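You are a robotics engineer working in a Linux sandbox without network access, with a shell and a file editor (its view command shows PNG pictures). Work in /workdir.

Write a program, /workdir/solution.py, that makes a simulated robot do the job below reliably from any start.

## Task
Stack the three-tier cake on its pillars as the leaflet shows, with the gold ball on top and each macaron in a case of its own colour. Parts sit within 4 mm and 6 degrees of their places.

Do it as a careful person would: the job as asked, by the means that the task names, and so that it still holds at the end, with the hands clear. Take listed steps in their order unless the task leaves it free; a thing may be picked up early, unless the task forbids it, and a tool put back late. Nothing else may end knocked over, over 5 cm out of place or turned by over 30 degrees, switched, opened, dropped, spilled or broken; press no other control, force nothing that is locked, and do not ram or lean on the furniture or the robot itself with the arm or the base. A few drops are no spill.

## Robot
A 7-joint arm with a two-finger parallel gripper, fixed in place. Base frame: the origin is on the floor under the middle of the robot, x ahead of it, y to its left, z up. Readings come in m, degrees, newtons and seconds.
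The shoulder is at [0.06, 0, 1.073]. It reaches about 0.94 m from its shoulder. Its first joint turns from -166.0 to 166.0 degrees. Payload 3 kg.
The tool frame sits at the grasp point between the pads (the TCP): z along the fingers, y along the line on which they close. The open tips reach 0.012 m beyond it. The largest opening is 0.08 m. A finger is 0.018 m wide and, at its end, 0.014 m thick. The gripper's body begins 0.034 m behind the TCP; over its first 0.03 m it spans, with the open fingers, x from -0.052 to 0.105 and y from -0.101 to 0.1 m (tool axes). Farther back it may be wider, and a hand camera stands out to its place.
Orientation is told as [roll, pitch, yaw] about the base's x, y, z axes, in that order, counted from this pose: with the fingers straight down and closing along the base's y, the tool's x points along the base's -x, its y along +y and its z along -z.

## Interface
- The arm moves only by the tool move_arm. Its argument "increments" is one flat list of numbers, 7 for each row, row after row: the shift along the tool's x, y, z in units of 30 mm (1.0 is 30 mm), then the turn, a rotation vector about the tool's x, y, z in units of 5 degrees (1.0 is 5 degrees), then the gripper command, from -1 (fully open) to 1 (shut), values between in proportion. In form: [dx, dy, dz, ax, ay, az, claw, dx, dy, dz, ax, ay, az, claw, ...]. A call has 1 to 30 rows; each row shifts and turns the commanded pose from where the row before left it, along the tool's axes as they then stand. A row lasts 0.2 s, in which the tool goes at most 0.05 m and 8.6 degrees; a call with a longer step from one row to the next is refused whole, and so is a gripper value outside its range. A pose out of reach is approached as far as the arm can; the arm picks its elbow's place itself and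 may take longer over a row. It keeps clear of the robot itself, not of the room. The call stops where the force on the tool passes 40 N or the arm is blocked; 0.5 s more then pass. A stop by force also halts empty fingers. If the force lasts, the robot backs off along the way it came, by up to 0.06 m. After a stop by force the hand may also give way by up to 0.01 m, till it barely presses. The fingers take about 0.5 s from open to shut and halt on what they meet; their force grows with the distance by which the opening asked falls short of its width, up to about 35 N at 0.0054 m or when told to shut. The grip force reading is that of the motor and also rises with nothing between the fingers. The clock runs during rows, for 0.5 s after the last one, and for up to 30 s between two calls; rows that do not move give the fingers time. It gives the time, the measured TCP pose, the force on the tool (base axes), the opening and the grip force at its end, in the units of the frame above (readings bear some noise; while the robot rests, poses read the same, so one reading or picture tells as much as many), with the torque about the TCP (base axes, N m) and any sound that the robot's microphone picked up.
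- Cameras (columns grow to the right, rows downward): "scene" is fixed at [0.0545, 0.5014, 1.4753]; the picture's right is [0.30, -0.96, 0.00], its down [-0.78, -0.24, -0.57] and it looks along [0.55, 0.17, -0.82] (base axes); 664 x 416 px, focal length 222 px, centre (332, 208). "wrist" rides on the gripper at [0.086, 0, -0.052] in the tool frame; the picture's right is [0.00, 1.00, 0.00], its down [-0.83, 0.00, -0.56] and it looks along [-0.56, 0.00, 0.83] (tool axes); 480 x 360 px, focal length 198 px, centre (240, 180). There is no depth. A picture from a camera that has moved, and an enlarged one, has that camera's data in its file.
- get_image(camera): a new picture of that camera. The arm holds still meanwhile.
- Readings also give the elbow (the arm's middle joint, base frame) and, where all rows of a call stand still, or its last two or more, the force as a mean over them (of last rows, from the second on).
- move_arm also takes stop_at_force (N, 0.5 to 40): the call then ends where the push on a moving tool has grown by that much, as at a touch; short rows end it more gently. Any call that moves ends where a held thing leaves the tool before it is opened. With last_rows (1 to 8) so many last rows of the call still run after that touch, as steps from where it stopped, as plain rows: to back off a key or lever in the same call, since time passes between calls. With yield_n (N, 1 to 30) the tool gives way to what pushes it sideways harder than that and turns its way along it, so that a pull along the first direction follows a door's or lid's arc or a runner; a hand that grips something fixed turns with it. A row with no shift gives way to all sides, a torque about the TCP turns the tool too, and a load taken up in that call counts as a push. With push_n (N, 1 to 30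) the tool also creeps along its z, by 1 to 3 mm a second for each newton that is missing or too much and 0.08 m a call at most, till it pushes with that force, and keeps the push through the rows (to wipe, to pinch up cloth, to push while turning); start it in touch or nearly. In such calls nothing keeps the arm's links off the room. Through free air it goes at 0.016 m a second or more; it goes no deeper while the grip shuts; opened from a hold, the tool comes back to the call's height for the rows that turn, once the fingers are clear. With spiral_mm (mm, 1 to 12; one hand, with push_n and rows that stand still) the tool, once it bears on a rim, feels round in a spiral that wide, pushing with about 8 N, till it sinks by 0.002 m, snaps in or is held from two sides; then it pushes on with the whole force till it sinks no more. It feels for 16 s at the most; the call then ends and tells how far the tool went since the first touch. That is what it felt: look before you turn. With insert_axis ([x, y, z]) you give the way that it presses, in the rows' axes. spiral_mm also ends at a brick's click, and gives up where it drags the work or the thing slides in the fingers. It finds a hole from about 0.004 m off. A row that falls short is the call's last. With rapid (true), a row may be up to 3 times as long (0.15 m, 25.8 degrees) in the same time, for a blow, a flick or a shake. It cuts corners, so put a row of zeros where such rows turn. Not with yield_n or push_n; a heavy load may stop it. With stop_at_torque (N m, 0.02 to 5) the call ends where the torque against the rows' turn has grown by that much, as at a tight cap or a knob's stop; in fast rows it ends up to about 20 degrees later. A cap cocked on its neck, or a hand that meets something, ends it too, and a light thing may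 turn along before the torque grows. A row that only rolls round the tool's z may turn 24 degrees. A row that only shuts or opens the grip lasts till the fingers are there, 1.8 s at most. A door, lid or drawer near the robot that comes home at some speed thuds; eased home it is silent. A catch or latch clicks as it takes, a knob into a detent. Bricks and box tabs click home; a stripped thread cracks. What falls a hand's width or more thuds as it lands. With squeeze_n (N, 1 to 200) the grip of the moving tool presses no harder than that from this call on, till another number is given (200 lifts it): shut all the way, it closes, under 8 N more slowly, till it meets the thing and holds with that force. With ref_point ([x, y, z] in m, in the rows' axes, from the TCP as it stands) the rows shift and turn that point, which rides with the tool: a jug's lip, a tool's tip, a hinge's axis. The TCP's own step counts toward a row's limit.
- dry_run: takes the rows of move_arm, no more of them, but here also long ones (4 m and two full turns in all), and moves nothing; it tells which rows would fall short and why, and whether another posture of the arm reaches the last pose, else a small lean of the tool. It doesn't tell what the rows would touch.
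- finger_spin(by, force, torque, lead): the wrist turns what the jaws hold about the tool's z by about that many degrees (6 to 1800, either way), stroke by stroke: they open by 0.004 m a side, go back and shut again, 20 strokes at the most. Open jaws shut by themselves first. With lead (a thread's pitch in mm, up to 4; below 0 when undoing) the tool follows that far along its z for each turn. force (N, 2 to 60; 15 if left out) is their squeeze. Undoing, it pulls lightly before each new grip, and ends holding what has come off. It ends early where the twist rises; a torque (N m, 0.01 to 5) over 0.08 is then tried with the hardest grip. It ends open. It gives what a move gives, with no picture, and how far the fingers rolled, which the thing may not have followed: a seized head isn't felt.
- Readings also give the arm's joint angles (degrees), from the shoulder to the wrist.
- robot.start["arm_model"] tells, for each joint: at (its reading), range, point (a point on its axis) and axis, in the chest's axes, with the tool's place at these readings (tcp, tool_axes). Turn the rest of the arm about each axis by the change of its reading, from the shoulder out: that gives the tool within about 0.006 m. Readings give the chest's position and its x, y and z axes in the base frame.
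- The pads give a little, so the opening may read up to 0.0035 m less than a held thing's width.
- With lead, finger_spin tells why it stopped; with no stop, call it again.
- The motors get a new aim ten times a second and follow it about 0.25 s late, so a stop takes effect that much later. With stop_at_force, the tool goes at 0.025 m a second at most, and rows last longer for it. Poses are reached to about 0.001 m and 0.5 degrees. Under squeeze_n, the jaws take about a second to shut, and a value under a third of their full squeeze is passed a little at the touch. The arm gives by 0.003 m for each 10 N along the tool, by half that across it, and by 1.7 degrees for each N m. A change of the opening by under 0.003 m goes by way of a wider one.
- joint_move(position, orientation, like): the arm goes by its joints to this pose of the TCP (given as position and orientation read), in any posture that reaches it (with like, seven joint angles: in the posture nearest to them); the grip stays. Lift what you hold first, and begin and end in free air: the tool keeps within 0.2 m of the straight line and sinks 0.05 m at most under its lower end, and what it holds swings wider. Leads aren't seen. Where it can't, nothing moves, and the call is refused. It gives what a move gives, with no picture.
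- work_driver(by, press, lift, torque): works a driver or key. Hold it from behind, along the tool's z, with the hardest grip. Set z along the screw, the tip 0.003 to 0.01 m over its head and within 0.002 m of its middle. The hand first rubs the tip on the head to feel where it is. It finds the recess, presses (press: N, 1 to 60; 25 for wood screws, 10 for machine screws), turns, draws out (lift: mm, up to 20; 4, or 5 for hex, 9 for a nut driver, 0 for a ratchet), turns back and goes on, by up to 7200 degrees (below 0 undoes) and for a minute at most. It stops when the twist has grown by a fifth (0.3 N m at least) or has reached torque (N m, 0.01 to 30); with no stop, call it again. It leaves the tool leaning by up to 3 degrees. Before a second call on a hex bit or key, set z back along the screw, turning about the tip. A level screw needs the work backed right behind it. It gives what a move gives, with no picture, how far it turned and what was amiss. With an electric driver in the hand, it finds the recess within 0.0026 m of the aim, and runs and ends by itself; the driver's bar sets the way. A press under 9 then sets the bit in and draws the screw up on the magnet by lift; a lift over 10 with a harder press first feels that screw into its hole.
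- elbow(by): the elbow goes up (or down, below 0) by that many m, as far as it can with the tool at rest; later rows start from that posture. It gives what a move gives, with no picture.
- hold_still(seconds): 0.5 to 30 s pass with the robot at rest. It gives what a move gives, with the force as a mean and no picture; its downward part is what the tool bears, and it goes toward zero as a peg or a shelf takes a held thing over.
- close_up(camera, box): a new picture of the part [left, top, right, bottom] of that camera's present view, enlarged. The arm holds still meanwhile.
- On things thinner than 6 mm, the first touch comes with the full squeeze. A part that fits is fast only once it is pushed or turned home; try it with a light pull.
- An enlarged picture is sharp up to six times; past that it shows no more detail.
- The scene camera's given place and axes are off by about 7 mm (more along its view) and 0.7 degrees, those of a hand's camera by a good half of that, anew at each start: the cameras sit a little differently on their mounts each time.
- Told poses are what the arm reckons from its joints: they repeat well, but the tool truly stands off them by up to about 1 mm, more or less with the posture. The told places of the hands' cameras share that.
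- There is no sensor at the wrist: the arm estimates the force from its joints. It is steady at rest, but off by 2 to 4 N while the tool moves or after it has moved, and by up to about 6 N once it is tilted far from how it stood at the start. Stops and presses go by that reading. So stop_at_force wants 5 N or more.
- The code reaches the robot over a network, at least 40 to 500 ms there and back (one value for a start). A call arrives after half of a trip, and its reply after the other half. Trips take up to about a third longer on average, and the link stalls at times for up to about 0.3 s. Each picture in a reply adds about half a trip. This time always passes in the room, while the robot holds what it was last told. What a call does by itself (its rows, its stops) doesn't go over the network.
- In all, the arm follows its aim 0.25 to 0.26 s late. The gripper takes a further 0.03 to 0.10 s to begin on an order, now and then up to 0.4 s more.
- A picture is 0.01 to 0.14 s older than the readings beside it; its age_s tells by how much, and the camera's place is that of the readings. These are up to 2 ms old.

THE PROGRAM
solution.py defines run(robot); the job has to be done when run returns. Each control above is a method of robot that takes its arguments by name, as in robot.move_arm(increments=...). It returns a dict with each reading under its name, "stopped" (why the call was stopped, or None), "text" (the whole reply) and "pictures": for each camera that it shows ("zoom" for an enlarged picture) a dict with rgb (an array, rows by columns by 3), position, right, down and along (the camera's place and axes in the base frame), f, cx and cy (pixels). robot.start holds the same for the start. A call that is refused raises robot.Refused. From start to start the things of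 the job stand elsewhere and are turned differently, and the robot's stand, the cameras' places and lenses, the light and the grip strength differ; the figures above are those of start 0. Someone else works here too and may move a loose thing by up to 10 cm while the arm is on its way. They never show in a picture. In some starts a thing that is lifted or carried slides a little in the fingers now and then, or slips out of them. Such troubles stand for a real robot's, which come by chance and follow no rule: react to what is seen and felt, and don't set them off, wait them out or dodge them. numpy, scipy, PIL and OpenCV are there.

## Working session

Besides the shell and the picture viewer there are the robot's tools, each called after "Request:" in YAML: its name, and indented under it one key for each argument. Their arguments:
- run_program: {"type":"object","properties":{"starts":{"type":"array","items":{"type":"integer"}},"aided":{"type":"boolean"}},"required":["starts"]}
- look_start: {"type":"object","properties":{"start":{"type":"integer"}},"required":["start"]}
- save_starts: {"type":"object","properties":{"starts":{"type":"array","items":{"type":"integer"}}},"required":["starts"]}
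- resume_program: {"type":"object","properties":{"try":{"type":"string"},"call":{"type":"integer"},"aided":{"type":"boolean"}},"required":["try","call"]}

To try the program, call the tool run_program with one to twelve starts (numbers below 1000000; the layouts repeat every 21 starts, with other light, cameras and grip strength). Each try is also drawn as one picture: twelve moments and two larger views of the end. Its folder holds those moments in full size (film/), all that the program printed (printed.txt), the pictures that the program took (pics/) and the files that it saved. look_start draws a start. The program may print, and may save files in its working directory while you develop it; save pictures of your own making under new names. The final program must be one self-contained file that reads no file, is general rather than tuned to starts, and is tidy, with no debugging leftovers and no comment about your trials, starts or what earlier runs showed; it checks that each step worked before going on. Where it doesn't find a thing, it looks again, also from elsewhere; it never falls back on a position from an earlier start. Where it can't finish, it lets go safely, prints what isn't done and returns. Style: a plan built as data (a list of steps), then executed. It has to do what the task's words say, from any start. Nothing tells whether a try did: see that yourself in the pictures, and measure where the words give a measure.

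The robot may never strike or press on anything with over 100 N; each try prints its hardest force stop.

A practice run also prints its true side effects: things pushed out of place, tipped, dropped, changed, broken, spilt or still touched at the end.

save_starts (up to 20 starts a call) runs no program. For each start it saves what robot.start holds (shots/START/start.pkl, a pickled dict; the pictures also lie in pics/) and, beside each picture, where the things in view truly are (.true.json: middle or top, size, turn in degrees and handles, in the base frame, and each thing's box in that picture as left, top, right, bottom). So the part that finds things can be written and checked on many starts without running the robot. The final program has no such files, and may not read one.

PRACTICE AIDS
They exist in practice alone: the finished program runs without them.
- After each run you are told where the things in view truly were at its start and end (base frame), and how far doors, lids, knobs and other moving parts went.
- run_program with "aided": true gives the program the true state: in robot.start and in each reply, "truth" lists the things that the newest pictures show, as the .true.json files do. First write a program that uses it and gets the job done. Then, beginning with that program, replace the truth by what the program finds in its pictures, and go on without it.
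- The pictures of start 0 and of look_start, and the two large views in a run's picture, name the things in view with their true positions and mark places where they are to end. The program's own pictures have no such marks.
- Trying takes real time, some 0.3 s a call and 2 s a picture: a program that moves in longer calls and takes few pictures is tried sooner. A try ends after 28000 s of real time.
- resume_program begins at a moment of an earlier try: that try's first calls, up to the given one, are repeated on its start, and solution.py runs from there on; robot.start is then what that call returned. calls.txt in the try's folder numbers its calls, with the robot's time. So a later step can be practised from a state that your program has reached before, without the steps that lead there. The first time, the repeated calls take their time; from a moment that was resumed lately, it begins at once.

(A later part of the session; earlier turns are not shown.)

```bash
cd /workdir; cat src/70_job.py
```

```text
# -------------------------------------------------------------------------------------------- plan

@dataclass(frozen=True)
class Step:
    """Put a part on a tier: its seat is in that tier's frame, and it sinks into the seat by the depth."""
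    label: str
    shape: Shape
    base: Tier
    seat: Pose
    depth: float


def make_plan(cases):
    """The leaflet's steps in their order; the sockets far from the robot are filled first."""
    def storey(base, pillar, tier):
        pillars = [Step(f"{pillar.name} {k} into the {base.name}", pillar, base, base.socket_floors[socket], base.socket_depth)
                   for k, socket in enumerate((0, 1, 3, 2), 1)]
        height = base.height - base.socket_depth + pillar.length - tier.CUP_DEPTH
        return pillars + [Step(f"{tier.name} onto the {pillar.name}s", tier, base, Pose(height * Z), tier.CUP_DEPTH)]

    return [
        *(Step(f"{colour} macaron into case {k}", MACARONS[colour], BOTTOM, Pose(place), BOTTOM.CASE_DEPTH)
          for k, (colour, place) in enumerate(cases, 1)),
        *storey(BOTTOM, LONG, MIDDLE),
        *storey(MIDDLE, SHORT, TOP),
        Step("gold ball into the top tier", BALL, TOP, TOP.socket_floors[0], TOP.socket_depth),
    ]


# --------------------------------------------------------------------------------------------- job

class Job:
    ATTEMPTS, SEARCHES = 8, 3
    NUDGES = 1e-3 * np.array([(0, 0, 0), (2, 0, 0), (-2, 0, 0), (0, 2, 0), (0, -2, 0), (4, 0, 0), (-4, 0, 0)])

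    def __init__(self, robot):
        self.robot, self.scene = robot, Scene(robot.start)
        self.hand = Hand(robot, self.scene)
        self.arm, self.taken_from, self.failures = self.hand.arm, None, 0

    def seat(self, step):
        return self.scene.tier(step.base).pose @ step.seat

    # Finding things

    def cake_guesses(self):
        for picture in self.robot.start["pictures"].values():
            yield from spot_cake(View(picture, Lens(np.median(picture["rgb"].reshape(-1, 3), axis=0))), self.scene.counter)
        for direction in (0, 45, 90, -45, -90):
            yield from spot_cake(self.hand.view_from_above(SHOULDER + 0.5 * heading(direction)), self.scene.counter)

    def find_cake(self):
        """The bottom tier's rough pose, with its first socket the farthest, and an enlarged view of it from above."""
        for guess in self.cake_guesses():
            view = self.hand.view_from_above(guess)
            for centre in spot_cake(view, self.scene.counter):
                self.hand.lens.white = counter_colour(view, centre)
                view = self.hand.close_up(Thing(BOTTOM, Pose(centre)))
                for pose in spot_sockets(BOTTOM, view, Map(centre + BOTTOM.height * Z, 0.12, 0.001), 0.25):
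                    return max(BOTTOM.variants(pose), key=lambda variant: apart(variant(X), SHOULDER)), view
        raise Trouble("the bottom tier isn't in sight")

    def socket_views(self, cake):
        views = []
        for side, pitch, back, height in ((0, 30, 0.0, 0.26), (0, -12, 0.22, 0.26), (0, 0, 0.09, 0.125), (-85, 10, 0.1, 0.26),
                                          (-85, 0, 0.08, 0.125), (90, 10, 0.1, 0.26), (90, 0, 0.08, 0.125), (170, 0, 0.12, 0.2)):
            yaw = azimuth(cake.p) + side
            with suppress(NoWay):
                self.hand.travel(camera_at(cake((BOTTOM.height + height) * Z) - back * heading(yaw), hand_axes(yaw, pitch)))
                views.append(self.hand.close_up(Thing(SOCKETS, cake)))
        return views

    def survey(self):
        """Calibrates the camera and notes what stands where."""
        scene, self.hand.lens.mount = self.scene, Pose()
        cake, overhead = self.find_cake()
        scene.built = [Thing(BOTTOM, cake)]
        scene.built[0].pose = calibrate(self.hand.lens, self.socket_views(cake), cake)
        scene.counter, scene.cases = scene.cake.p[2], read_cases(overhead, scene.cake)
        outward, height = heading(azimuth(scene.cake.p)), 0.46 - 0.03 * (self.failures % 3)
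        views = [self.hand.view_from_above(scene.cake.p + left * np.cross(Z, outward) + beyond * outward, height)
                 for left, beyond in ((0.28, 0.0), (0.1, 0.08), (-0.1, 0.08), (-0.27, 0.1), (-0.38, -0.08))]
        leaflet = find_leaflet(views, scene.cake)
        scene.fixtures = LEAFLET.solids(leaflet) if leaflet else []
        for view in views:
            scene.note_rack(view)
        scene.note_edges(views)
        for view in views:
            scene.note(view)

    def search(self, shape):
        """Looks over the counter, beginning under the hand, till all parts of a shape are accounted for."""
        scene, here = self.scene, flat(self.arm.pose.p) + self.scene.counter * Z
        for point in [here] + sorted(scene.districts(), key=lambda district: apart(district, here)):
            if not scene.missing(shape):
                return
            views = []
            for offset in 0.12 * heading(azimuth(point) + np.array([60, 180, 300]) + 40 * self.failures):
                with suppress(NoWay):
                    views.append(self.hand.view_from_above(point + offset, 0.42))
                    scene.note(views[-1])
            for thing in scene.strays(shape, views, point) if scene.missing(shape) and len(views) > 1 else []:
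                if scene.missing(shape):
                    scene.loose.append(thing)
                    self.examine(thing)

    def examine(self, thing):
        """Measures a part in an odd pose from two sides and gives the last view, or forgets it if it isn't there."""
        views, solids = [], self.scene.solids(thing)
        with suppress(NoWay):
            for slant in (18.0, 35.0):
                self.hand.look_at(thing, 0.16 + thing.shape.size, slant, views[-1].pose.p if views else None)
                views.append(self.hand.close_up(thing, 0.04))
            thing.pose, support = measure_stray(thing.shape, views, thing.pose, solids, 3)
            if support > thing.shape.sure and thing.pose(thing.shape.skin)[:, 2].min() > self.scene.counter - 0.005:
                return views[-1]
        self.scene.forget(thing)
        return None

    def remeasure(self, thing, views, least):
        """Corrects a loose part's pose, and tells whether the last view shows so much of it there."""
        solids = self.scene.solids(thing)
        pose, _ = measure_loose(thing.shape, views, thing.pose, solids, 0.0045)
        if Gauge(thing.shape, views[-1:], solids).fit(pose, (1, 1, 1, 1, 1, 1), (0.0012,))[1] < least:
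            return False
        thing.pose = pose
        return True

    def locate(self, shape):
        """A part of this shape, measured from close by, and the view of it; one that lies in the way comes first."""
        scene = self.scene
        for _ in range(5):
            self.search(shape)
            if not scene.parts(shape):
                break
            guess = min(scene.parts(shape), key=lambda thing: (
                thing in scene.racked, apart(thing.middle, scene.cake.p) > BOTTOM.BOARD, apart(thing.middle, SHOULDER)))
            try:
                self.hand.look_at(guess, 0.16 + shape.size)
            except NoWay:
                scene.forget(guess)
                continue
            scene.note(self.hand.picture())
            for thing in [thing for thing in scene.parts(shape) if apart(thing.middle, guess.middle) < 0.012]:
                view = self.hand.close_up(thing)
                view = view if self.remeasure(thing, [view], shape.sure) else self.examine(thing)
                if view:
                    return thing, view
        raise Lost(f"no {shape.name} is in sight")

    def find_feet(self, thing):
        """Turns the top tier's pose to where its feet are; only low views show them."""
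        views = []
        for _ in range(3):
            self.hand.look_at(thing, 0.2, 76.0, views[-1].pose.p if views else None)
            views.append(self.hand.close_up(thing))
            thing.pose, support = measure_feet(thing.shape, views, thing.pose, self.scene.solids(thing))
            if support > 0.5 and len(views) > 1:
                return
        raise Trouble("the top tier's feet aren't clear in the pictures")

    def track(self, base):
        """The pose of a tier of the cake, seen from over it; where the whole cake has been moved, that is noted."""
        solids = self.scene.solids(base) + self.hand.load.solids
        pose, support = Gauge(base.shape, [self.hand.close_up(base)], solids).fit(base.pose, (2.5, 2.5, 0.5, 0.2, 0.2, 1.0))
        if support > 0.45:
            return pose
        gauge = Gauge(BOTTOM, [self.hand.view_from_above(self.scene.cake.p, 0.42)])
        rough = gauge.changed(self.scene.cake, gauge.search(self.scene.cake, (span(120, 4), span(120, 4), [0], [0], [0], [0]), 0.004))
        start = gauge.search(rough, (span(6, 2), span(6, 2), [0], [0], [0], span(44, 2)), 0.0015)
        pose, support = gauge.fit(rough, (10, 10, 0, 0, 0, 40), start=start)
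        if support > 0.45 and apart(pose.p, self.scene.cake.p) > 0.003:
            self.scene.carry(self.scene.built, pose)
        raise Trouble(f"the {base.shape.name} isn't clear where it was")

    # Picking up

    def grip_costs(self, grips, shape, poses, solids):
        """The cost of each grip (second axis) on a part in each pose (first axis) and at each of its turns (third axis)."""
        hands = [variant @ grip.pose for pose in poses for grip in grips for variant in shape.variants(pose)]
        return self.hand.rate(hands, grips[0].opening, solids).reshape(len(poses), len(grips), -1) + [[grip.risk] for grip in grips]

    def pair_costs(self, grips, shape, poses, targets, solids):
        """Like grip_costs, with the cost of putting the part in the handiest of the targets added."""
        there = self.grip_costs(grips, shape, targets, solids).min(axis=(0, 2))
        return self.grip_costs(grips, shape, poses, solids) + there[:, None]

    def choose_grips(self, thing, grips, targets):
        """The grips, best first, by which a part can be taken and put in one of the targets; after failures, others get their turn."""
        costs = self.pair_costs(grips, thing.shape, [thing.pose], targets, self.scene.solids(thing)).ravel()
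        grips = thing.shape.all_of(grips)
        costs += 0.5 * self.hand.detour([thing.pose @ grip.pose for grip in grips])
        costs += np.random.default_rng(self.failures).uniform(0, max(self.failures - 1, 0), len(costs))
        return [grips[k] for k in cheapest(costs, 6)]

    def reach_for(self, thing, view, grips):
        """Brings the open fingers round a part in one of the grips, looking once more on the way, and gives that grip."""
        shape, arm = thing.shape, self.arm

        def before(grip, height):
            return (thing.pose @ grip.pose.shifted(grip.lead_in)).shifted(height * thing.way_out)

        grip = grips[self.hand.travel(*(before(grip, shape.hover) for grip in grips))]
        arm.set_opening(grip.opening, squeeze_n=200)
        if not self.remeasure(thing, [view, self.hand.close_up(thing)], 0.7 * shape.sure):
            raise Trouble("it is no longer where it was")
        arm.move([before(grip, shape.hover)])
        arm.feel_to(before(grip, 0.0))
        if isinstance(shape, UpperTier):
            arm.move([before(grip, 0.0)], rest=2)
            if Gauge(self.hand.seen_as(shape), [self.hand.picture()]).fit(thing.pose, (1, 1, 1, 1, 1, 1), (0.0015,))[1] < 0.4:
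                raise Trouble("it is no longer where it was")
            arm.feel_to(thing.pose @ grip.pose, 0.01)
        return grip

    def grasp(self, thing, view, grips):
        arm, grip = self.arm, self.reach_for(thing, view, grips)
        in_hand = Thing(thing.shape, arm.pose.inverse @ thing.pose)
        arm.squeeze(grip.squeeze)
        if not -0.006 < arm.opening - grip.width < 0.005:
            raise Trouble("the fingers didn't close on it")
        self.scene.forget(thing)
        self.hand.held, self.hand.grip, arm.held_width, self.taken_from = in_hand, grip, arm.opening, thing.pose

    def pick_up(self, thing, view, grips):
        """Takes a part and lifts it till it is clear of any hole."""
        self.grasp(thing, view, grips)
        lifts = np.outer(np.arange(0.045, 0.08, 0.01), thing.way_out)
        clear = clearance(thing.pose(thing.shape.skin) + lifts[:, None], self.scene.solids()) > 0.008
        start = self.arm.aim
        self.arm.move([start.shifted(0.012 * thing.way_out)], 0.03)
        self.arm.move([start.shifted(lifts[clear.argmax()])], 0.06, rest=2)
        self.measure_held()

    def measure_held(self):
        """Corrects the pose of the part in the hand; a pillar slides along its own axis."""
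        held, guess, view = self.hand.held, self.hand.load.pose, self.hand.close_up(self.hand.load)
        along = np.copysign(1, guess.axis @ view.tool.axis) * guess.axis if isinstance(held.shape, Pillar) else view.tool.axis
        gauge = Gauge(self.hand.seen_as(held.shape), [view], frame=swing(view.tool.axis, along) @ view.tool.R, pivot=held.pose.inverse.p)
        pose, support = gauge.fit(guess, held.shape.play)
        slid, slid_support = gauge.fit(gauge.hunt(guess, held.shape.slides), held.shape.play)
        if slid_support > support + 0.03:
            pose, support = slid, slid_support
        if support > 0.45:
            held.pose = self.arm.pose.inverse @ pose

    # Putting down

    def hover_over(self, targets, height):
        """Takes the held part over the handiest of some poses and their turns, and gives that pose."""
        held = self.hand.held
        targets = [variant for target in targets for variant in held.shape.variants(target)]
        hands = [target @ held.pose.inverse for target in targets]
        order = cheapest(self.hand.rate(hands, self.hand.grip.release, self.scene.solids()) + 0.3 * self.hand.detour(hands), 5)
        return targets[order[self.hand.travel(*(hands[k].shifted(height * Z) for k in order))]]

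    def lower(self, target, depth):
        """Lowers the held part till it is in the target pose or meets something, and tells whether it is there."""
        arm, shape, goal = self.arm, self.hand.held.shape, target @ self.hand.held.pose.inverse
        arm.move([goal.shifted(max(arm.aim.p[2] - goal.p[2], depth + 0.008) * Z)], 0.06)
        if arm.touch(goal.shifted((depth + 0.004) * Z), 7.0):
            return False
        if depth < 0.02:
            arm.touch(goal.shifted(-0.002 * Z), 7.0, 0.01)
            return arm.pose.p[2] - goal.p[2] < max(0.003, 0.3 * depth)
        arm.touch(goal.shifted((depth - 0.014) * Z), 7.0, 0.012)
        if arm.pose.p[2] - goal.p[2] > depth - 0.009:
            return False
        arm.set_opening(0.0, squeeze_n=4)
        arm.touch(goal, 7.0)
        return True

    def let_go(self):
        """Opens the fingers round the held part, draws them off, and gives the part."""
        arm, thing, grip = self.arm, self.hand.load, self.hand.grip
        self.hand.held, arm.held_width = None, 0.0
        arm.set_opening(grip.release)
        arm.move([arm.aim.shifted(thing.pose.R @ grip.lead_in + 0.001 * Z)], 0.02)
        self.hand.rise(0.012, 0.04)
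        self.hand.rise(thing.shape.hover, 0.1)
        arm.set_opening(FULL_OPENING)
        return thing

    def put_down(self, places):
        """Leaves the held part on the counter in one of the poses."""
        place = self.hover_over(places, 0.03)
        self.measure_held()
        self.lower(place, 0.006)
        self.scene.loose.append(self.let_go())

    def set_aside(self):
        """Leaves the held part on a free spot of the counter, or a tier where it was taken."""
        shape = self.hand.held.shape
        rests = [spin(yaw) @ shape.resting for yaw in range(0, 360, 45)] + [Pose()] * isinstance(shape, Pillar)
        places = [Pose(spot) @ rest for spot in self.scene.free_spots(self.hand.load) for rest in rests]
        self.put_down([self.taken_from] if isinstance(shape, Tier) else places)

    # Moving parts on the counter

    def move_on_counter(self, thing, view, seat, turns, keep_off=()):
        """Puts a part down where, and turned so that, a grip that can seat it is possible."""
        shape, solids = thing.shape, self.scene.solids(thing)
        places = [upright(spot, yaw) @ shape.resting for spot in self.scene.free_spots(thing, keep_off) for yaw in turns]
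        costs = self.pair_costs(shape.grips, shape, places, [seat], solids).min(axis=(1, 2)) + np.linspace(0, 1, len(places))
        places = [places[k] for k in cheapest(costs, 8)]
        if not places:
            raise Trouble(f"there is no room to put the {shape.name} down")
        self.pick_up(thing, view, self.choose_grips(thing, shape.spare_grips, places))
        self.put_down(places)

    def slides(self, thing, places, costs, solids):
        """Pairs of a place and a rim grip that draws a tier there past the solids, the best first."""
        start, grips, plans, totals = thing.pose, thing.shape.all_of(thing.shape.spare_grips), [], []
        for k in cheapest(costs, 24):
            stages = [start.toward(places[k], share) for share in np.linspace(0, 1, 7)]
            way = places[k].p - start.p - 0.03 * self.scene.front.R[:, 1]
            for grip in grips:
                askew = max(angle_between(flat(stage.R @ grip.pose.p), way) for stage in stages[::6])
                if askew < 60:
                    plans.append((places[k], grip))
                    totals.append(costs[k] + np.square(askew / 40)
                                  + self.hand.rate([stage @ grip.pose for stage in stages], grip.opening, solids).max())
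        return [plans[k] for k in cheapest(totals, len(totals))]

    def slides_to_edge(self, thing, seat, solids):
        """Slides after which a tier overhangs the counter so that a grip can seat it."""
        scene, start, shape = self.scene, thing.pose, thing.shape
        spots = scene.front([(along, shape.tuck - 0.017, 0.0) for along in scene.front.inverse(start.p)[0] + span(0.27, 0.015)])
        spots = spots[(scene.side.inverse(spots)[:, 1] > shape.rim) & scene.can_slide(thing, spots, solids)]
        places = [upright(spot, start.yaw + by) for spot in spots for by in span(75, 7.5)]
        if not places:
            return []
        costs = self.pair_costs(shape.grips, shape, places, [seat], solids).min(axis=(1, 2))
        return self.slides(thing, places, costs + [6 * apart(place.p, seat.p) + place.gap(start)[1] / 90 for place in places], solids)

    def slides_aside(self, thing, lane):
        """Slides that take a tier out of a lane."""
        scene, solids = self.scene, self.scene.solids(thing)
        spots = Map(thing.pose.p, 0.25, 0.01).points.reshape(-1, 3)
        room = clearance(spots[:, None] + 0.01 * Z, solids + lane, 0.2) - thing.shape.rim
        spots, room = (values[(room > 0.018) & (scene.inland(spots) > 0.05) & scene.can_slide(thing, spots, solids)] for values in (spots, room))
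        costs = 5 * np.linalg.norm(spots - thing.pose.p, axis=1) - 30 * np.minimum(room, 0.04) - 20 * np.minimum(scene.inland(spots), 0.07)
        return self.slides(thing, [upright(spot, thing.pose.yaw) for spot in spots], costs, solids)

    def slide(self, thing, view, plans):
        """Draws a tier over the counter by its rim, as the first of the plans has it."""
        if not plans:
            raise Trouble(f"there is no room to slide the {thing.shape.name}")
        place, grip = plans[0]
        self.grasp(thing, view, [grip])
        for stage in (thing.pose.toward(place, 0.7), place):
            hand = (stage @ self.hand.held.pose.inverse).p
            turned = turn(Z, stage.yaw - self.hand.load.pose.yaw) @ self.arm.aim.R
            self.arm.move([Pose([*hand[:2], self.arm.aim.p[2]], turned)], 0.05, rest=2)
            self.measure_held()
        self.scene.loose.append(self.let_go())

    def clear_way(self, thing, seat):
        """Moves the loose part that is most in a tier's way to the counter's edge."""
        scene, others = self.scene, [other for other in self.scene.loose if other is not thing]
        plans = self.slides_to_edge(thing, seat, scene.solids(*scene.loose)) if others else []
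        for place, grip in plans[:40:4]:
            stages = [thing.pose.toward(place, share) for share in np.linspace(0, 1, 12)]
            lane = solids_of(Thing(thing.shape, stage) for stage in stages)
            lane += [Block(stage @ grip.pose, (-0.025, -0.1, -0.08), (0.025, 0.1, 0.0)) for stage in stages]
            other = min(others, key=lambda other: clearance(other.pose(other.shape.skin), lane, 1.0))
            if not isinstance(other.shape, Tier):
                return self.move_on_counter(*self.locate(other.shape), seat.shifted(0.1 * Z), [other.pose.yaw], lane)
            if self.slides_aside(other, lane):
                other, view = self.locate(other.shape)
                return self.slide(other, view, self.slides_aside(other, lane))
        raise Trouble("it has no free way to the counter's edge")

    # Seating

    def place(self, step):
        """Puts the held part into its seat, feeling round for it if it meets an edge."""
        base, height = self.scene.tier(step.base), step.depth + step.shape.headroom
        seat = base.pose.inverse @ self.hover_over([self.seat(step)], height)
        for nudge in self.NUDGES[:step.shape.tries] @ turn(Z, bearing(self.arm.aim.R[:, 0])).T:
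            self.measure_held()
            target = (self.track(base) @ seat).shifted(nudge)
            if step.shape is BALL:
                self.arm.move([(target @ self.hand.held.pose.inverse).shifted((step.depth + 0.008) * Z)], 0.04, rest=2)
                self.measure_held()
            if self.lower(target, step.depth):
                self.let_go()
                return
            self.arm.move([self.arm.aim.shifted(0.005 * Z), (target @ self.hand.held.pose.inverse).shifted(height * Z)], 0.06, rest=2)
        raise Trouble("it doesn't go into its seat")

    def sits(self, step, thing, distance, lean):
        """Whether a part is so near its seat; a seated ball's stick is hidden, and so is its lean."""
        off = np.linalg.norm(self.seat(step).inverse(thing.middle) - step.shape.middle)
        return off < distance and abs(wrap(thing.pose.lean, 180 if step.shape.reversible else 360)) < (45 if step.shape is BALL else lean)

    def inspect(self, step):
        """Looks from up to three sides whether the part sits in its seat; if so, it counts as built."""
        shape, thing = step.shape, Thing(step.shape, self.seat(step))
        self.scene.loose.append(thing)
        views, solids = [self.hand.close_up(thing, 0.025)], self.scene.solids(thing)
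        for _ in range(2):
            self.hand.look_at(thing, 0.14 + shape.size, 45.0, views[-1].pose.p)
            views.append(self.hand.close_up(thing, 0.025))
            gauge = Gauge(shape, views, solids)
            thing.pose, support = gauge.fit(self.seat(step), (3, 3, 3, 3, 3, 2))
            if shape is BALL:
                thing.pose = find_stick(gauge, thing.pose)
            if support > 0.8 * shape.sure and self.sits(step, thing, 0.0036, 5.0):
                self.scene.forget(thing)
                self.scene.built.append(thing)
                return
        raise Trouble("it doesn't sit right")

    def fetch(self, step):
        """Picks a part up in a grip that can seat it, unless it lies in its seat; where there is no such grip, it is moved first."""
        shape, seat = step.shape, self.seat(step)
        for _ in range(6):
            thing, view = self.locate(shape)
            if shape is TOP:
                self.find_feet(thing)
            if self.sits(step, thing, 0.0028, 3.5):
                return self.scene.forget(thing)
            if grips := self.choose_grips(thing, shape.grips, [seat]):
                return self.pick_up(thing, view, grips)
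            if not isinstance(shape, Tier):
                self.move_on_counter(thing, view, seat, range(0, 360, 30))
            elif plans := self.slides_to_edge(thing, seat, self.scene.solids(thing)):
                self.slide(thing, view, plans)
            else:
                self.clear_way(thing, seat)
        raise Trouble("there is no way to grip it")

    # Carrying out the plan

    def do(self, step):
        if self.hand.held and (self.hand.held.shape is not step.shape or self.failures % 2 == 0):
            self.set_aside()
        if not self.hand.held:
            self.fetch(step)
        if self.hand.held:
            self.place(step)
        self.inspect(step)

    def recover(self, trouble):
        """Gets the hand clear of whatever it was at."""
        if isinstance(trouble, Slipped):
            self.hand.held, self.arm.held_width = None, 0.0
        if self.hand.held:
            self.hand.rise(0.02)
        else:
            self.arm.set_opening(self.arm.opening + 0.007)
            if angle_between(self.arm.aim.axis, -Z) > 80:
                self.arm.move([self.arm.aim @ Pose(-0.035 * Z)], 0.03)
            self.hand.rise(0.06)
            self.arm.set_opening(FULL_OPENING)
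        self.hand.settle()

    def attempt(self, label, action, *arguments):
        """Tries an action till it works, and tells whether it did."""
        troubles = []
        while len(troubles) < self.ATTEMPTS and sum(isinstance(trouble, Lost) for trouble in troubles) < self.SEARCHES:
            self.failures = len(troubles)
            try:
                if troubles:
                    self.recover(troubles[-1])
                action(*arguments)
                return True
            except (Trouble, ValueError, self.robot.Refused) as trouble:
                print(f"{label}: {trouble}")
                troubles.append(trouble)
        with suppress(Trouble, self.robot.Refused):
            self.recover(troubles[-1])
        return False

    def withdraw(self):
        """Puts down whatever is still held and takes the hand away from the cake."""
        if self.hand.held:
            self.set_aside()
        self.hand.travel(*(Pose(flat(SHOULDER) + 0.3 * heading(yaw) + 1.08 * Z, hand_axes(yaw)) for yaw in (0, -30, 30)))


def run(robot):
    job = Job(robot)
    plan = make_plan(job.scene.cases) if job.attempt("survey", job.survey) else None
    while plan and job.attempt(plan[0].label, job.do, plan[0]):
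        plan.pop(0)
    job.attempt("withdrawing", job.withdraw)
    if plan is None:
        print("Nothing is done: the things on the counter weren't found.")
    else:
        print("Not done: " + "; ".join(step.label for step in plan) if plan else "The cake is stacked.")
```

```bash
cd /workdir; cat src/25_models.py src/50_scene.py
```

```text
# ------------------------------------------------------------------------------------------ shapes

@dataclass(frozen=True, eq=False)
class Grip:
    """A way to hold a part across a width, with the hand's pose and the offset it comes from in the part's frame.

    The fingers come at one opening and let go at another. A risk marks a grip that is only taken where the others are awkward.
    """
    pose: Pose
    width: float
    opening: float
    release: float
    squeeze: float
    lead_in: tuple = (0.0, 0.0, 0.0)
    risk: float = 0.0

    def moved(self, by):
        return replace(self, pose=by @ self.pose, lead_in=by.R @ self.lead_in)


def pinch(height, pitch, depth=0.003):
    """The hand in a part's frame, with the pads' middle on the part's axis."""
    axes = hand_axes(0.0, pitch)
    return Pose(height * Z - depth * axes[:, 2], axes)


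class Shape:
    """A kind of thing, of which the job has a count.

    Drums (radius, bottom, top, rounding) enclose it. Turns about its axis leave it the same, and so does turning it
    over where it is reversible. A part is seated in one of its grips; its spare grips only serve to move it on the
    counter, where it lies as in its resting pose. In the hand it may be off by its play, or have slid. Once dropped,
    it is sought by its colour, width and core, in any of its attitudes, till a sure share of its edges is seen.
    """
    name, count, drums, turns, reversible = "", 1, (), range(0, 360, 15), False
    middle, size, resting, grips, spare_grips = np.zeros(3), 0.0, Pose(), (), ()
    colour, width, core, attitudes, sure = "", 0.0, np.zeros(1), (), 0.85
    play, slides = (1, 1, 2, 1, 1.5, 1), (3, 0, 6, 0, 7, 0)
    speed, hover, headroom, tries = 0.18, 0.05, 0.022, 7

    @cached_property
    def symmetries(self):
        sides = [Pose()] + [Pose(2 * self.middle, turn(Y, 180))] * self.reversible
        return [side @ spin(yaw) for side in sides for yaw in self.turns]

    def variants(self, pose):
        return [pose @ symmetry for symmetry in self.symmetries]

    def centred(self, point, attitude):
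        return Pose(point, attitude) @ Pose(-self.middle)

    def lookalikes(self, pose):
        """Other poses that may be taken for this one at first sight."""
        return [self.centred(pose(self.middle), attitude) for attitude in self.attitudes]

    def all_of(self, grips):
        return [grip.moved(symmetry) for grip in grips for symmetry in self.symmetries]

    def solids(self, pose):
        return [Drum(pose, *drum) for drum in self.drums]

    @cached_property
    def skin(self):
        return np.vstack([circle(radius - (rounding if z in (bottom, top) else 0), z, 24 if radius > 0.03 else 8)
                          for radius, bottom, top, rounding in self.drums
                          for z in np.linspace(bottom, top, 3 + int((top - bottom) / 0.02))])


class Macaron(Shape):
    RADIUS, HEIGHT = 0.0207, 0.024
    SHELL = [(0.012, 0.012), (0.0165, 0.0108), (0.0202, 0.0075), (RADIUS, 0.0049), (0.0201, 0.0032)]
    BODY = revolved([(radius, 0.012 + side * z) for radius, z in SHELL for side in (-1, 1)])
    drums, middle, size, width = [(RADIUS, 0.0, HEIGHT, 0.007)], HEIGHT / 2 * Z, 0.024, 2 * RADIUS
    count, reversible, headroom, play = 2, True, 0.04, (2, 1, 2, 1.5, 3, 1.5)
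    attitudes = [pointing(axis) for axis in directions(90)[:45]]

    def __init__(self, colour):
        self.name, self.colour = f"{colour} macaron", colour
        self.grips = self.spare_grips = [
            Grip(pinch(0.0075 + 0.0127 * np.cos(np.radians(45 - abs(pitch))), pitch), 2 * self.RADIUS, 0.058, 0.051, 12)
            for pitch in range(-50, 51, 10)]

    def edges(self, view, pose):
        outline, eye = outline_edge(view, pose, self.BODY, "colour"), pose.inverse(view.pose.p) - self.middle
        radius, z = self.SHELL[-1]
        filling = circle_edge(view, pose, self.middle + np.sign(eye[2]) * z * Z, radius, "colour")
        facing = np.sum(unit(flat(filling.points)) * unit(eye + self.middle - filling.points), axis=1) > 0.45
        return [outline.where(np.abs(outline.points[:, 2] - self.middle[2]) > 0.0045),
                filling.where(facing & (view.pixel_size(pose.p) < 0.0005))]


class Pillar(Shape):
    count, reversible, sure = 4, True, 0.8
    play, slides = (0.15, 1, 2, 1, 1.5, 1), (0, 0, 14, 0, 7, 0)

    def __init__(self, name, radius, length, colour):
        self.name, self.radius, self.length, self.colour = name, radius, length, colour
        self.drums, self.middle, self.size = [(radius, 0.0, length, 0.003)], length / 2 * Z, length / 2
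        self.width, self.core = 2 * radius, np.linspace(-1, 1, 9) * (length / 2 - radius)
        self.body = revolved([(radius - 0.002, 0.0), (radius, 0.003), (radius, length - 0.003), (radius - 0.002, length)])
        self.resting = Pose(radius * Z, turn(Y, 90)) @ Pose(-self.middle)
        self.grips = [self.grip(pinch(length - 0.019 + abs(pitch) * 1e-4, pitch)) for pitch in (0, -15, 15, -25, 25, -35, -45)]
        self.grips += [self.shallow_grip(length - 0.022, pitch) for pitch in (-45, 65)]
        self.spare_grips = [self.shallow_grip(share * length, pitch) for share in (0.25, 0.5, 0.75) for pitch in (-90, -75, -60, -45, 65)]

    def lookalikes(self, pose):
        return [pose @ Pose(shift * Z) for shift in span(0.04, 0.004)]

    def grip(self, pose, risk=0.0):
        return Grip(pose, 2 * self.radius, 2 * self.radius + 0.013, 2 * self.radius + 0.01, 25, risk=risk)

    def shallow_grip(self, height, pitch):
        """A grip that keeps the fingers' corners off the counter on which the pillar lies."""
        along, across, _ = np.abs(heading(pitch))
        return self.grip(pinch(height, pitch, FINGER_TIP + (0.0013 + 0.009 * along - self.radius) / across), 1.5)

    def edges(self, view, pose):
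        ends = [circle_edge(view, pose, z * Z, self.radius - 0.002, "colour", 1, 32) for z, side in ((0.0, -1), (self.length, 1))
                if side * unit(view.pose.p - pose(z * Z)) @ pose.axis > 0.4]
        return [outline_edge(view, pose, self.body, "colour", 120)] + ends


class Ball(Shape):
    RADIUS, CENTRE, STICK = 0.016, 0.056, 0.003
    name, colour, middle, size, width = "gold ball", "gold", CENTRE * Z, 0.06, 2 * RADIUS
    drums = [(RADIUS, CENTRE - RADIUS, CENTRE + RADIUS, RADIUS), (STICK, 0.0, CENTRE, 0.002)]
    STICK_BODY = revolved([(0.0015, 0.0), (STICK - 0.0001, 0.004), (STICK - 0.0001, CENTRE - RADIUS + 0.004)])
    play, slides, tries = (2, 1, 3, 3, 3, 3), (3, 0, 6, 0, 18, 0), 3
    resting = Pose(RADIUS * Z, turn(Y, 76.0)) @ Pose(-CENTRE * Z)
    attitudes = [turn(Z, yaw) @ turn(Y, tilt) for tilt in (0, 55, 76, 100, 130, 180) for yaw in range(0, 360, 10 if tilt % 180 else 360)]

    def __init__(self):
        """The hand camera can tell how the stick slants only in a grip that is nearly in line with it."""
        self.grips = [self.grip(pinch(self.CENTRE, pitch, 0.005), 2.0 * (pitch < -35)) for pitch in range(0, -41, -5)]
        self.spare_grips = []
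        for yaw, pitch in itertools.product(range(0, 360, 10), (-26, -13, 0, 13, 26, 35, 44)):
            for depth, risk in ((0.005, 0.0), (0.008, 2.0)):
                pose = self.resting.inverse @ spin(yaw) @ pinch(self.RADIUS, pitch, depth)
                if clearance(np.outer(np.linspace(0.0, 0.04, 21), Z), finger_solids(pose, 2 * self.RADIUS)) > self.STICK + 0.0005:
                    self.spare_grips.append(self.grip(pose, risk))
                    break

    def grip(self, pose, risk=0.0):
        return Grip(pose, 2 * self.RADIUS, 0.043, 0.041, 20, risk=risk)

    def edges(self, view, pose):
        eye, radius = pose.inverse(view.pose.p) - self.middle, self.RADIUS - 0.0003
        share = radius / np.linalg.norm(eye)
        rim = self.middle + radius * circle(np.sqrt(1 - share ** 2), share, 60) @ swing(Z, eye).T
        stick = outline_edge(view, pose, self.STICK_BODY, "light", 450)
        return [outline_edge(view, pose, rim, "colour", 60), stick.where((stick.points[:, 2] < 0.001) | (np.arange(450) % 9 == 0))]


class Tier(Shape):
    """A cake with gold-ringed sockets in its top."""
    turns, attitudes, sure = range(0, 360, 90), [turn(Z, yaw) for yaw in range(0, 90, 5)], 0.7

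    def __init__(self, name, radius, height, socket_circle, ring, socket_depth):
        self.name, self.radius, self.height, self.ring, self.socket_depth = name, radius, height, ring, socket_depth
        self.sockets = circle(socket_circle, height, 4 if socket_circle else 1)
        self.socket_floors = [Pose(socket - socket_depth * Z) for socket in self.sockets]
        self.middle, self.drums = height / 2 * Z, [(socket_circle + 0.02, height - 0.001, height, 0.0)]

    def socket_edges(self, view, pose):
        if unit(view.pose.p - pose(self.height * Z)) @ pose.axis < 0.3:
            return []
        return [circle_edge(view, pose, centre, radius, "warm", falls, 32)
                for centre in self.sockets for radius, falls in zip(self.ring, (-1, 1))]

    edges = socket_edges


class BottomTier(Tier):
    BOARD, BOARD_TOP = 0.148, 0.012
    CASE_CIRCLE, CASE_RADIUS, CASE_DEPTH = 0.1173, 0.025, 0.006

    def __init__(self, *measures):
        super().__init__(*measures)
        self.size = self.BOARD
        self.drums = [(self.BOARD, 0.0, self.BOARD_TOP, 0.0), (self.radius, 0.0, self.height, 0.003)]

    def edges(self, view, pose):
        board = revolved([(self.BOARD, 0.0), (self.BOARD, self.BOARD_TOP)], 180)
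        return self.socket_edges(view, pose) + [outline_edge(view, pose, board, "gold", 160)]


class UpperTier(Tier):
    """A cake on a plate that has a rim of sixteen flats, and four cups for feet.

    Only the plate is touched: it is slid by its rim, and carried with a finger under it that reaches in to a tuck
    from its axis. For that it has to stand at the counter's edge.
    """
    RIM_BOTTOM, RIM_TOP, RIM_WALL, FLAT, CUP_DEPTH = 0.016, 0.0299, 0.003, 22.5, 0.016
    speed, hover = 0.12, 0.055
    play, slides = (2, 1, 2, 3, 3, 1.5), (3, 1, 3, 5, 5, 1.5)

    def __init__(self, *measures, colour, rim, foot, foot_circle, lean, bite, squeeze, tuck):
        super().__init__(*measures)
        self.colour, self.width = colour, 2 * self.radius
        self.rim, self.size, self.foot, self.feet, self.tuck = rim, rim + 0.005, foot, circle(foot_circle, 0.0, 4), tuck
        self.drums = [(foot_circle + foot, 0.0, self.RIM_BOTTOM, 0.0), (rim, self.RIM_BOTTOM, self.RIM_TOP, 0.0),
                      (self.radius, self.RIM_BOTTOM, self.height, 0.005)]
        self.cake = revolved([(self.radius, self.RIM_TOP)] + [
            (self.radius - inset, self.height - drop) for inset, drop in ((0, 0.005), (0.0015, 0.0015), (0.005, 0))], 90)
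        self.spare_grips = [self.rim_grip(lean, bite, squeeze, side).moved(spin(direction - 90))
                            for direction in np.arange(self.FLAT / 2, 90, self.FLAT) for side in (0, 180)]
        grips = [self.level_grip(side).moved(spin(direction - 90)) for direction in range(0, 90, 15) for side in (0, 180)]
        self.grips = [grip for grip in grips if clearance(self.feet + 0.01 * Z, finger_solids(grip.pose, grip.width)) > foot + 0.003]

    def rim_grip(self, lean, bite, squeeze, side):
        """The hand astride the rim, leaning outward so that the inner finger clears the cake."""
        axes, slope = turn(X, -lean) @ hand_axes(side), np.radians(lean)
        width, along = (self.RIM_WALL + bite * np.sin(slope)) / np.cos(slope), axes[:, 2]
        inner_edge = np.array([0.0, self.rim - self.RIM_WALL, self.RIM_TOP])
        pose = Pose(inner_edge + (width / 2 + 0.0008) * np.cross(X, along) + (bite - FINGER_TIP) * along, axes)
        return Grip(pose, width, width + 0.004, width + 0.004, squeeze, (0.0, 0.016 * np.tan(slope) - 0.003, 0.016))

    def level_grip(self, side):
        """The hand level, one finger under the plate and one on its rim."""
        pose = Pose([0.0, self.tuck + FINGER_TIP, (self.RIM_BOTTOM + self.RIM_TOP) / 2], turn(X, -90) @ hand_axes(side))
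        return Grip(pose, self.RIM_TOP - self.RIM_BOTTOM, 0.023, 0.022, 200, (0.0, 0.03, 0.0))

    def cake_edge(self, view, pose):
        outline = outline_edge(view, pose, self.cake, "colour", 160)
        return outline.where(outline.points[:, 2] > self.RIM_TOP + 0.003)

    def edges(self, view, pose):
        wall = circle_edge(view, pose, self.RIM_BOTTOM * Z, self.rim, "colour", 1, 120)
        facing = np.sum(unit(flat(wall.points)) * unit(pose.inverse(view.pose.p) - wall.points), axis=1) > 0.25
        return self.socket_edges(view, pose) + [wall.where(facing), self.cake_edge(view, pose)] + [
            circle_edge(view, pose, self.RIM_TOP * Z, radius, "light", falls, 120)
            for radius, falls in ((self.rim, 1), (self.rim - self.RIM_WALL, -1))]


class Feet(Shape):
    """The cups under an upper tier's plate."""

    def __init__(self, tier):
        self.tier, self.middle = tier, tier.middle
        self.foot = revolved([(tier.foot, 0.0), (tier.foot, tier.RIM_BOTTOM + 0.001)], 36)

    def solids(self, pose):
        return self.tier.solids(pose)[1:] + [Drum(pose @ Pose(foot), self.tier.foot, 0.0, 0.02) for foot in self.tier.feet]

    def edges(self, view, pose):
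        return [outline_edge(view, pose, self.foot + foot, "colour", 60) for foot in self.tier.feet]


class Profile(Feet):
    """An upper tier as it is seen from the side."""

    def edges(self, view, pose):
        tier = self.tier
        plate = revolved([(tier.rim, tier.RIM_BOTTOM), (tier.rim, tier.RIM_TOP)], 90)
        return super().edges(view, pose) + [outline_edge(view, pose, plate, "colour", 160), tier.cake_edge(view, pose)]


class Rack(Shape):
    """The wooden block that holds the pillars, long ones in one row and short ones in the other."""
    LOW, HIGH, FLOOR = (-0.112, -0.046, 0.0), (0.112, 0.046, 0.031), 0.006
    COLUMNS, ROW = (-0.046, 0.0, 0.046, 0.092), 0.027
    name, middle, size = "rack", 0.03 * Z, 0.13

    def solids(self, pose):
        return [Block(pose, self.LOW, self.HIGH)]

    def edges(self, view, pose):
        return [outline_edge(view, pose, self.solids(Pose())[0].corners, "wood", 160)]

    def stock(self):
        return [(shape, Pose([x, side * self.ROW, self.FLOOR])) for shape, side in ((LONG, -1), (SHORT, 1)) for x in self.COLUMNS]


class Leaflet(Shape):
    """A leaning sheet: x runs along its foot and y up its face."""
    WIDTH, HEIGHT = 0.42, 0.33

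    def solids(self, pose):
        return [Block(pose, (-self.WIDTH / 2, 0.0, -0.12), (self.WIDTH / 2, self.HEIGHT, 0.0))]

    def edges(self, view, pose):
        sheet = np.array([(x * self.WIDTH / 2, y, 0.0) for x in (-1, 1) for y in (0.008, 0.2)])
        edge = outline_edge(view, pose, sheet, "light", 200)
        return [edge.where(np.abs(edge.points[:, 0]) > self.WIDTH / 2 - 1e-6)]


class Brink(Shape):
    """A stretch of the counter's edge: x runs along it and y inward."""

    def __init__(self, first, last):
        self.points = np.outer(np.linspace(first, last, 160), X)

    def edges(self, view, pose):
        along = unit(view.project(pose(self.points + 1e-3 * X)) - view.project(pose(self.points)))
        return [Edge(view, self.points, along[:, ::-1] * [-1, 1], "light")]


MACARONS = {colour: Macaron(colour) for colour in ("pink", "teal", "yellow")}
LONG, SHORT = Pillar("long pillar", 0.008, 0.110, "white"), Pillar("short pillar", 0.007, 0.092, "gold")
BOTTOM, SOCKETS = (kind("bottom tier", 0.09, 0.072, 0.0467, (0.0094, 0.0116), 0.060) for kind in (BottomTier, Tier))
MIDDLE = UpperTier("middle tier", 0.06, 0.068, 0.034, (0.0084, 0.0106), 0.048, colour="white", rim=0.082,
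                   foot=0.0125, foot_circle=0.0467, lean=20.0, bite=0.0095, squeeze=14, tuck=0.0635)
TOP = UpperTier("top tier", 0.037, 0.060, 0.0, (0.0044, 0.0066), 0.040, colour="blue", rim=0.058,
                foot=0.0115, foot_circle=0.034, lean=27.0, bite=0.008, squeeze=7, tuck=0.044)
BALL, RACK, LEAFLET = Ball(), Rack(), Leaflet()


@dataclass(eq=False)
class Thing:
    shape: Shape
    pose: Pose

    @property
    def middle(self):
        return self.pose(self.shape.middle)

    @property
    def solids(self):
        return self.shape.solids(self.pose)

    @property
    def way_out(self):
        """The direction in which it is lifted: along its axis where it may stand in a hole."""
        return self.pose.axis if self.shape in (LONG, SHORT, BALL) and self.pose.lean < 25 else Z


def solids_of(things):
    return [solid for thing in things for solid in thing.solids]


# ------------------------------------------------------------------------------------------- scene

class Scene:
    """What stands where. The first of the built and of the racked things carries the others."""

    def __init__(self, start):
        self.counter = USUAL_COUNTER_HEIGHT
        self.scene_camera = Drum(Pose(start["pictures"]["scene"]["position"]), 0.05, -0.02, 0.3)
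        self.fixtures, self.built, self.racked, self.loose = [], [], [], []
        self.front = self.side = None
        self.covered, self.cases = [], []

    @property
    def cake(self):
        return self.built[0].pose

    def tier(self, shape):
        return next(thing for thing in self.built if thing.shape is shape)

    def solids(self, *without):
        return self.fixtures + solids_of(thing for thing in self.built + self.racked + self.loose if thing not in without)

    def above_counter(self, points):
        """Distances from the counter, which ends at its front edge once that is known."""
        height = points[..., 2] - self.counter
        return signed_distance(np.array([height, -self.front.inverse(points)[..., 1]])) if self.front else height

    def inland(self, points):
        """How far points lie within the counter's edges."""
        return np.minimum(self.front.inverse(points)[..., 1], self.side.inverse(points)[..., 1])

    def free_spots(self, thing, keep_off=(), most=5, spacing=0.07):
        """Some places on the counter, well apart, where a part can be left; the near, roomy and well reached first."""
        chart = Map(self.cake.p, 0.6, 0.01)
        spots, inside = chart.points, self.inland(chart.points)
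        room = clearance(spots[:, :, None] + 0.01 * Z, self.solids(thing) + self.covered + list(keep_off), 0.2) - thing.shape.size
        way, reach = (np.linalg.norm(flat(spots - point), axis=2) for point in (thing.middle, SHOULDER))
        scores = 2 - 0.4 * way - np.abs(reach - 0.55) + 4 * np.minimum(room, 0.07) + 2 * np.minimum(inside, 0.11)
        return [spot for spot, _ in chart.peaks([scores * (room > 0.012) * (inside > 0.06) * (inside < 0.4)], 0.0, spacing, most)]

    def can_slide(self, tier, spots, solids):
        """Whether a tier has a straight and free way over the counter to each spot."""
        lanes = np.linspace(tier.pose.p, spots, 20, axis=1)[:, :, None] + 0.01 * Z
        room = clearance(lanes, solids + self.covered, 0.15) - tier.shape.rim
        return room.min(axis=1) > np.minimum(0.012, room[:, 0] - 0.001)

    def districts(self):
        """Points spread over the part of the counter that is within reach."""
        points = [self.front([self.front.inverse(self.cake.p)[0] + along, inward, 0.0]) for along in span(0.9, 0.3) for inward in (0.15, 0.42)]
        return [point for point in points if apart(point, SHOULDER) < 0.85 and self.inland(point) > 0]

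    def parts(self, shape):
        return [thing for thing in self.racked + self.loose if thing.shape is shape]

    def missing(self, shape):
        """Whether fewer parts of a shape are known than the job has."""
        return sum(thing.shape is shape for thing in self.built + self.racked + self.loose) < shape.count

    def forget(self, thing):
        for group in (self.built, self.racked, self.loose):
            if thing in group:
                group.remove(thing)

    @staticmethod
    def carry(group, pose):
        change = pose @ group[0].pose.inverse
        for thing in group:
            thing.pose = change @ thing.pose

    def note_edges(self, views):
        """The counter's edge toward the robot, its end on the left of the cake, and where it is covered."""
        cake, solids = self.cake.p, self.solids()
        self.front = find_brink(views, solids, cake, azimuth(cake) - 90 + span(45, 15), (-0.5, 0.5))
        self.side = self.front and find_brink(views, solids, self.front(self.front.inverse(cake) * X), [self.front.yaw - 90], (-0.25, -0.01))
        if not self.side:
            raise Trouble("the counter's edges aren't clear in the pictures")
        dark = np.unique(np.round(np.vstack([spot_slate(view, self.counter) for view in views]) / 0.02), axis=0) * 0.02
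        self.covered = [Drum(Pose(p), 0.02, -0.02, 0.02) for p in dark if self.inland(p) > 0.02]

    def note_rack(self, view):
        solids = self.fixtures + solids_of(self.built)
        for guess in spot_rack(view, self.counter):
            if view.shows(view.project(RACK.solids(guess)[0].corners)).all() and apart(guess.p, self.cake.p) > BOTTOM.BOARD + 0.03:
                pose, support = measure_rack(view, guess, solids)
                if support > 0.5 and self.racked:
                    self.carry(self.racked, pose)
                elif support > 0.5:
                    self.racked = [Thing(RACK, pose)] + [Thing(shape, pose @ place) for shape, place in RACK.stock()]

    def sightings(self, view):
        """The parts on the counter that a view shows."""
        solids = self.fixtures + solids_of(self.built + self.racked)

        def free(point):
            return apart(point, SHOULDER) < 0.98 and self.inland(point) > 0 and not hidden(point[None], view.pose.p, solids, 0.005)[0]

        def spots(colour, height, radius):
            return [flat(p) + self.counter * Z for p in spot_discs(view, colour, self.counter + height, radius, self.cake) if free(p)]

        found = [(MIDDLE, *measure_loose(MIDDLE, [view], pose, solids), 0.33)
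                 for pose in spot_sockets(MIDDLE, view, chart_below(view, self.counter + MIDDLE.height)) if free(pose(MIDDLE.middle))]
        found += [(TOP, *measure_loose(TOP, [view], upright(p), solids, 0.015), 0.45) for p in spots("blue", 0.05, 0.03)]
        for colour, shape in MACARONS.items():
            found += [(shape, *measure_loose(shape, [view], upright(p), solids), 0.33) for p in spots(colour, 0.018, 0.013)]
        found += [(BALL, *measure_ball([view], p + BALL.RADIUS * Z, solids), 0.7) for p in spots("gold", BALL.RADIUS, 0.011)]
        return [Thing(shape, pose) for shape, pose, support, least in sorted(found, key=lambda entry: entry[3] - entry[2])
                if support > least and view.shows(view.project(pose(shape.skin))).mean() > 0.85]

    def support(self, thing, view):
        """How well a view bears a thing out; middling where it doesn't show the thing's place plainly."""
        points, solids = thing.pose(thing.shape.skin), self.solids(thing)
        in_plain_view = (angle_between(view.pose.p - thing.middle, Z) < 40 and view.shows(view.project(points)).all()
                         and hidden(points, view.pose.p, solids).mean() < 0.3)
        return Gauge(thing.shape, [view], solids).fit(thing.pose, (2, 2, 2, 2, 2, 2))[1] if in_plain_view else 0.5

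    def note(self, view):
        """Brings the loose things and the rack up to date with a view; where two would overlap, the surer or larger counts."""
        self.note_rack(view)
        supports = {thing: self.support(thing, view) for thing in self.loose}
        doubtful = self.sightings(view) + [thing for thing in self.loose if 0.4 <= supports[thing] < 0.8]
        self.loose = [thing for thing in self.loose if supports[thing] >= 0.8]
        for thing in sorted(doubtful, key=lambda thing: not isinstance(thing.shape, Tier)):
            if clearance(thing.middle[None], solids_of(self.racked[:1] + self.loose)) > 0.003:
                self.loose.append(thing)

    def nests(self, shape):
        """Poses in the holes and hollows into which a part may have dropped."""
        if isinstance(shape, Macaron):
            return [self.cake @ spin(yaw) @ Pose(self.cases[0][1]) for yaw in range(0, 360, 30)]
        holes = [rack.pose @ place for rack in self.racked[:1] for _, place in RACK.stock()]
        holes += [tier.pose @ floor for tier in self.built if isinstance(tier.shape, Tier) for floor in tier.shape.socket_floors]
        return [] if isinstance(shape, Tier) else holes

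    def strays(self, shape, views, point):
        """Where a lost part may lie near a point, the likeliest first; the board's gold is first masked, as it drowns the rest."""
        parts = [thing for thing in self.built if not isinstance(thing.shape, Tier)] + self.racked[1:] + self.loose
        known = [thing.pose(thing.shape.skin) for thing in parts] + [block.corners for block in self.fixtures]
        known += [self.cake(place + circle(BOTTOM.CASE_RADIUS)) for colour, place in self.cases if MACARONS[colour] is shape]
        solids, board = self.solids(), self.cake(circle(BOTTOM.BOARD, BOTTOM.BOARD_TOP))

        def vacant(pose):
            middle = pose(shape.middle)
            return apart(middle, point) < 0.36 and self.inland(middle) > -0.005 and clearance(middle[None], solids_of(parts)) > 0.004

        def tinted(pose):
            return np.mean([view.sample(shape.colour, view.project(pose(shape.middle + circle(shape.width / 4)))) for view in views]) > 0.3

        guesses = [pose for masks in (known + [board], known) for pose in spot_strays(shape, views, point, masks, solids)]
        found = [measure_stray(shape, views, guess, solids) for guess in guesses + self.nests(shape) if vacant(guess)]
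        things = []
        for pose, support in sorted(found, key=lambda entry: -entry[1]):
            if support > 0.55 and vacant(pose) and tinted(pose) and clearance(pose(shape.middle)[None], solids_of(things)) > 0:
                things.append(Thing(shape, pose))
        return things[:4]
```

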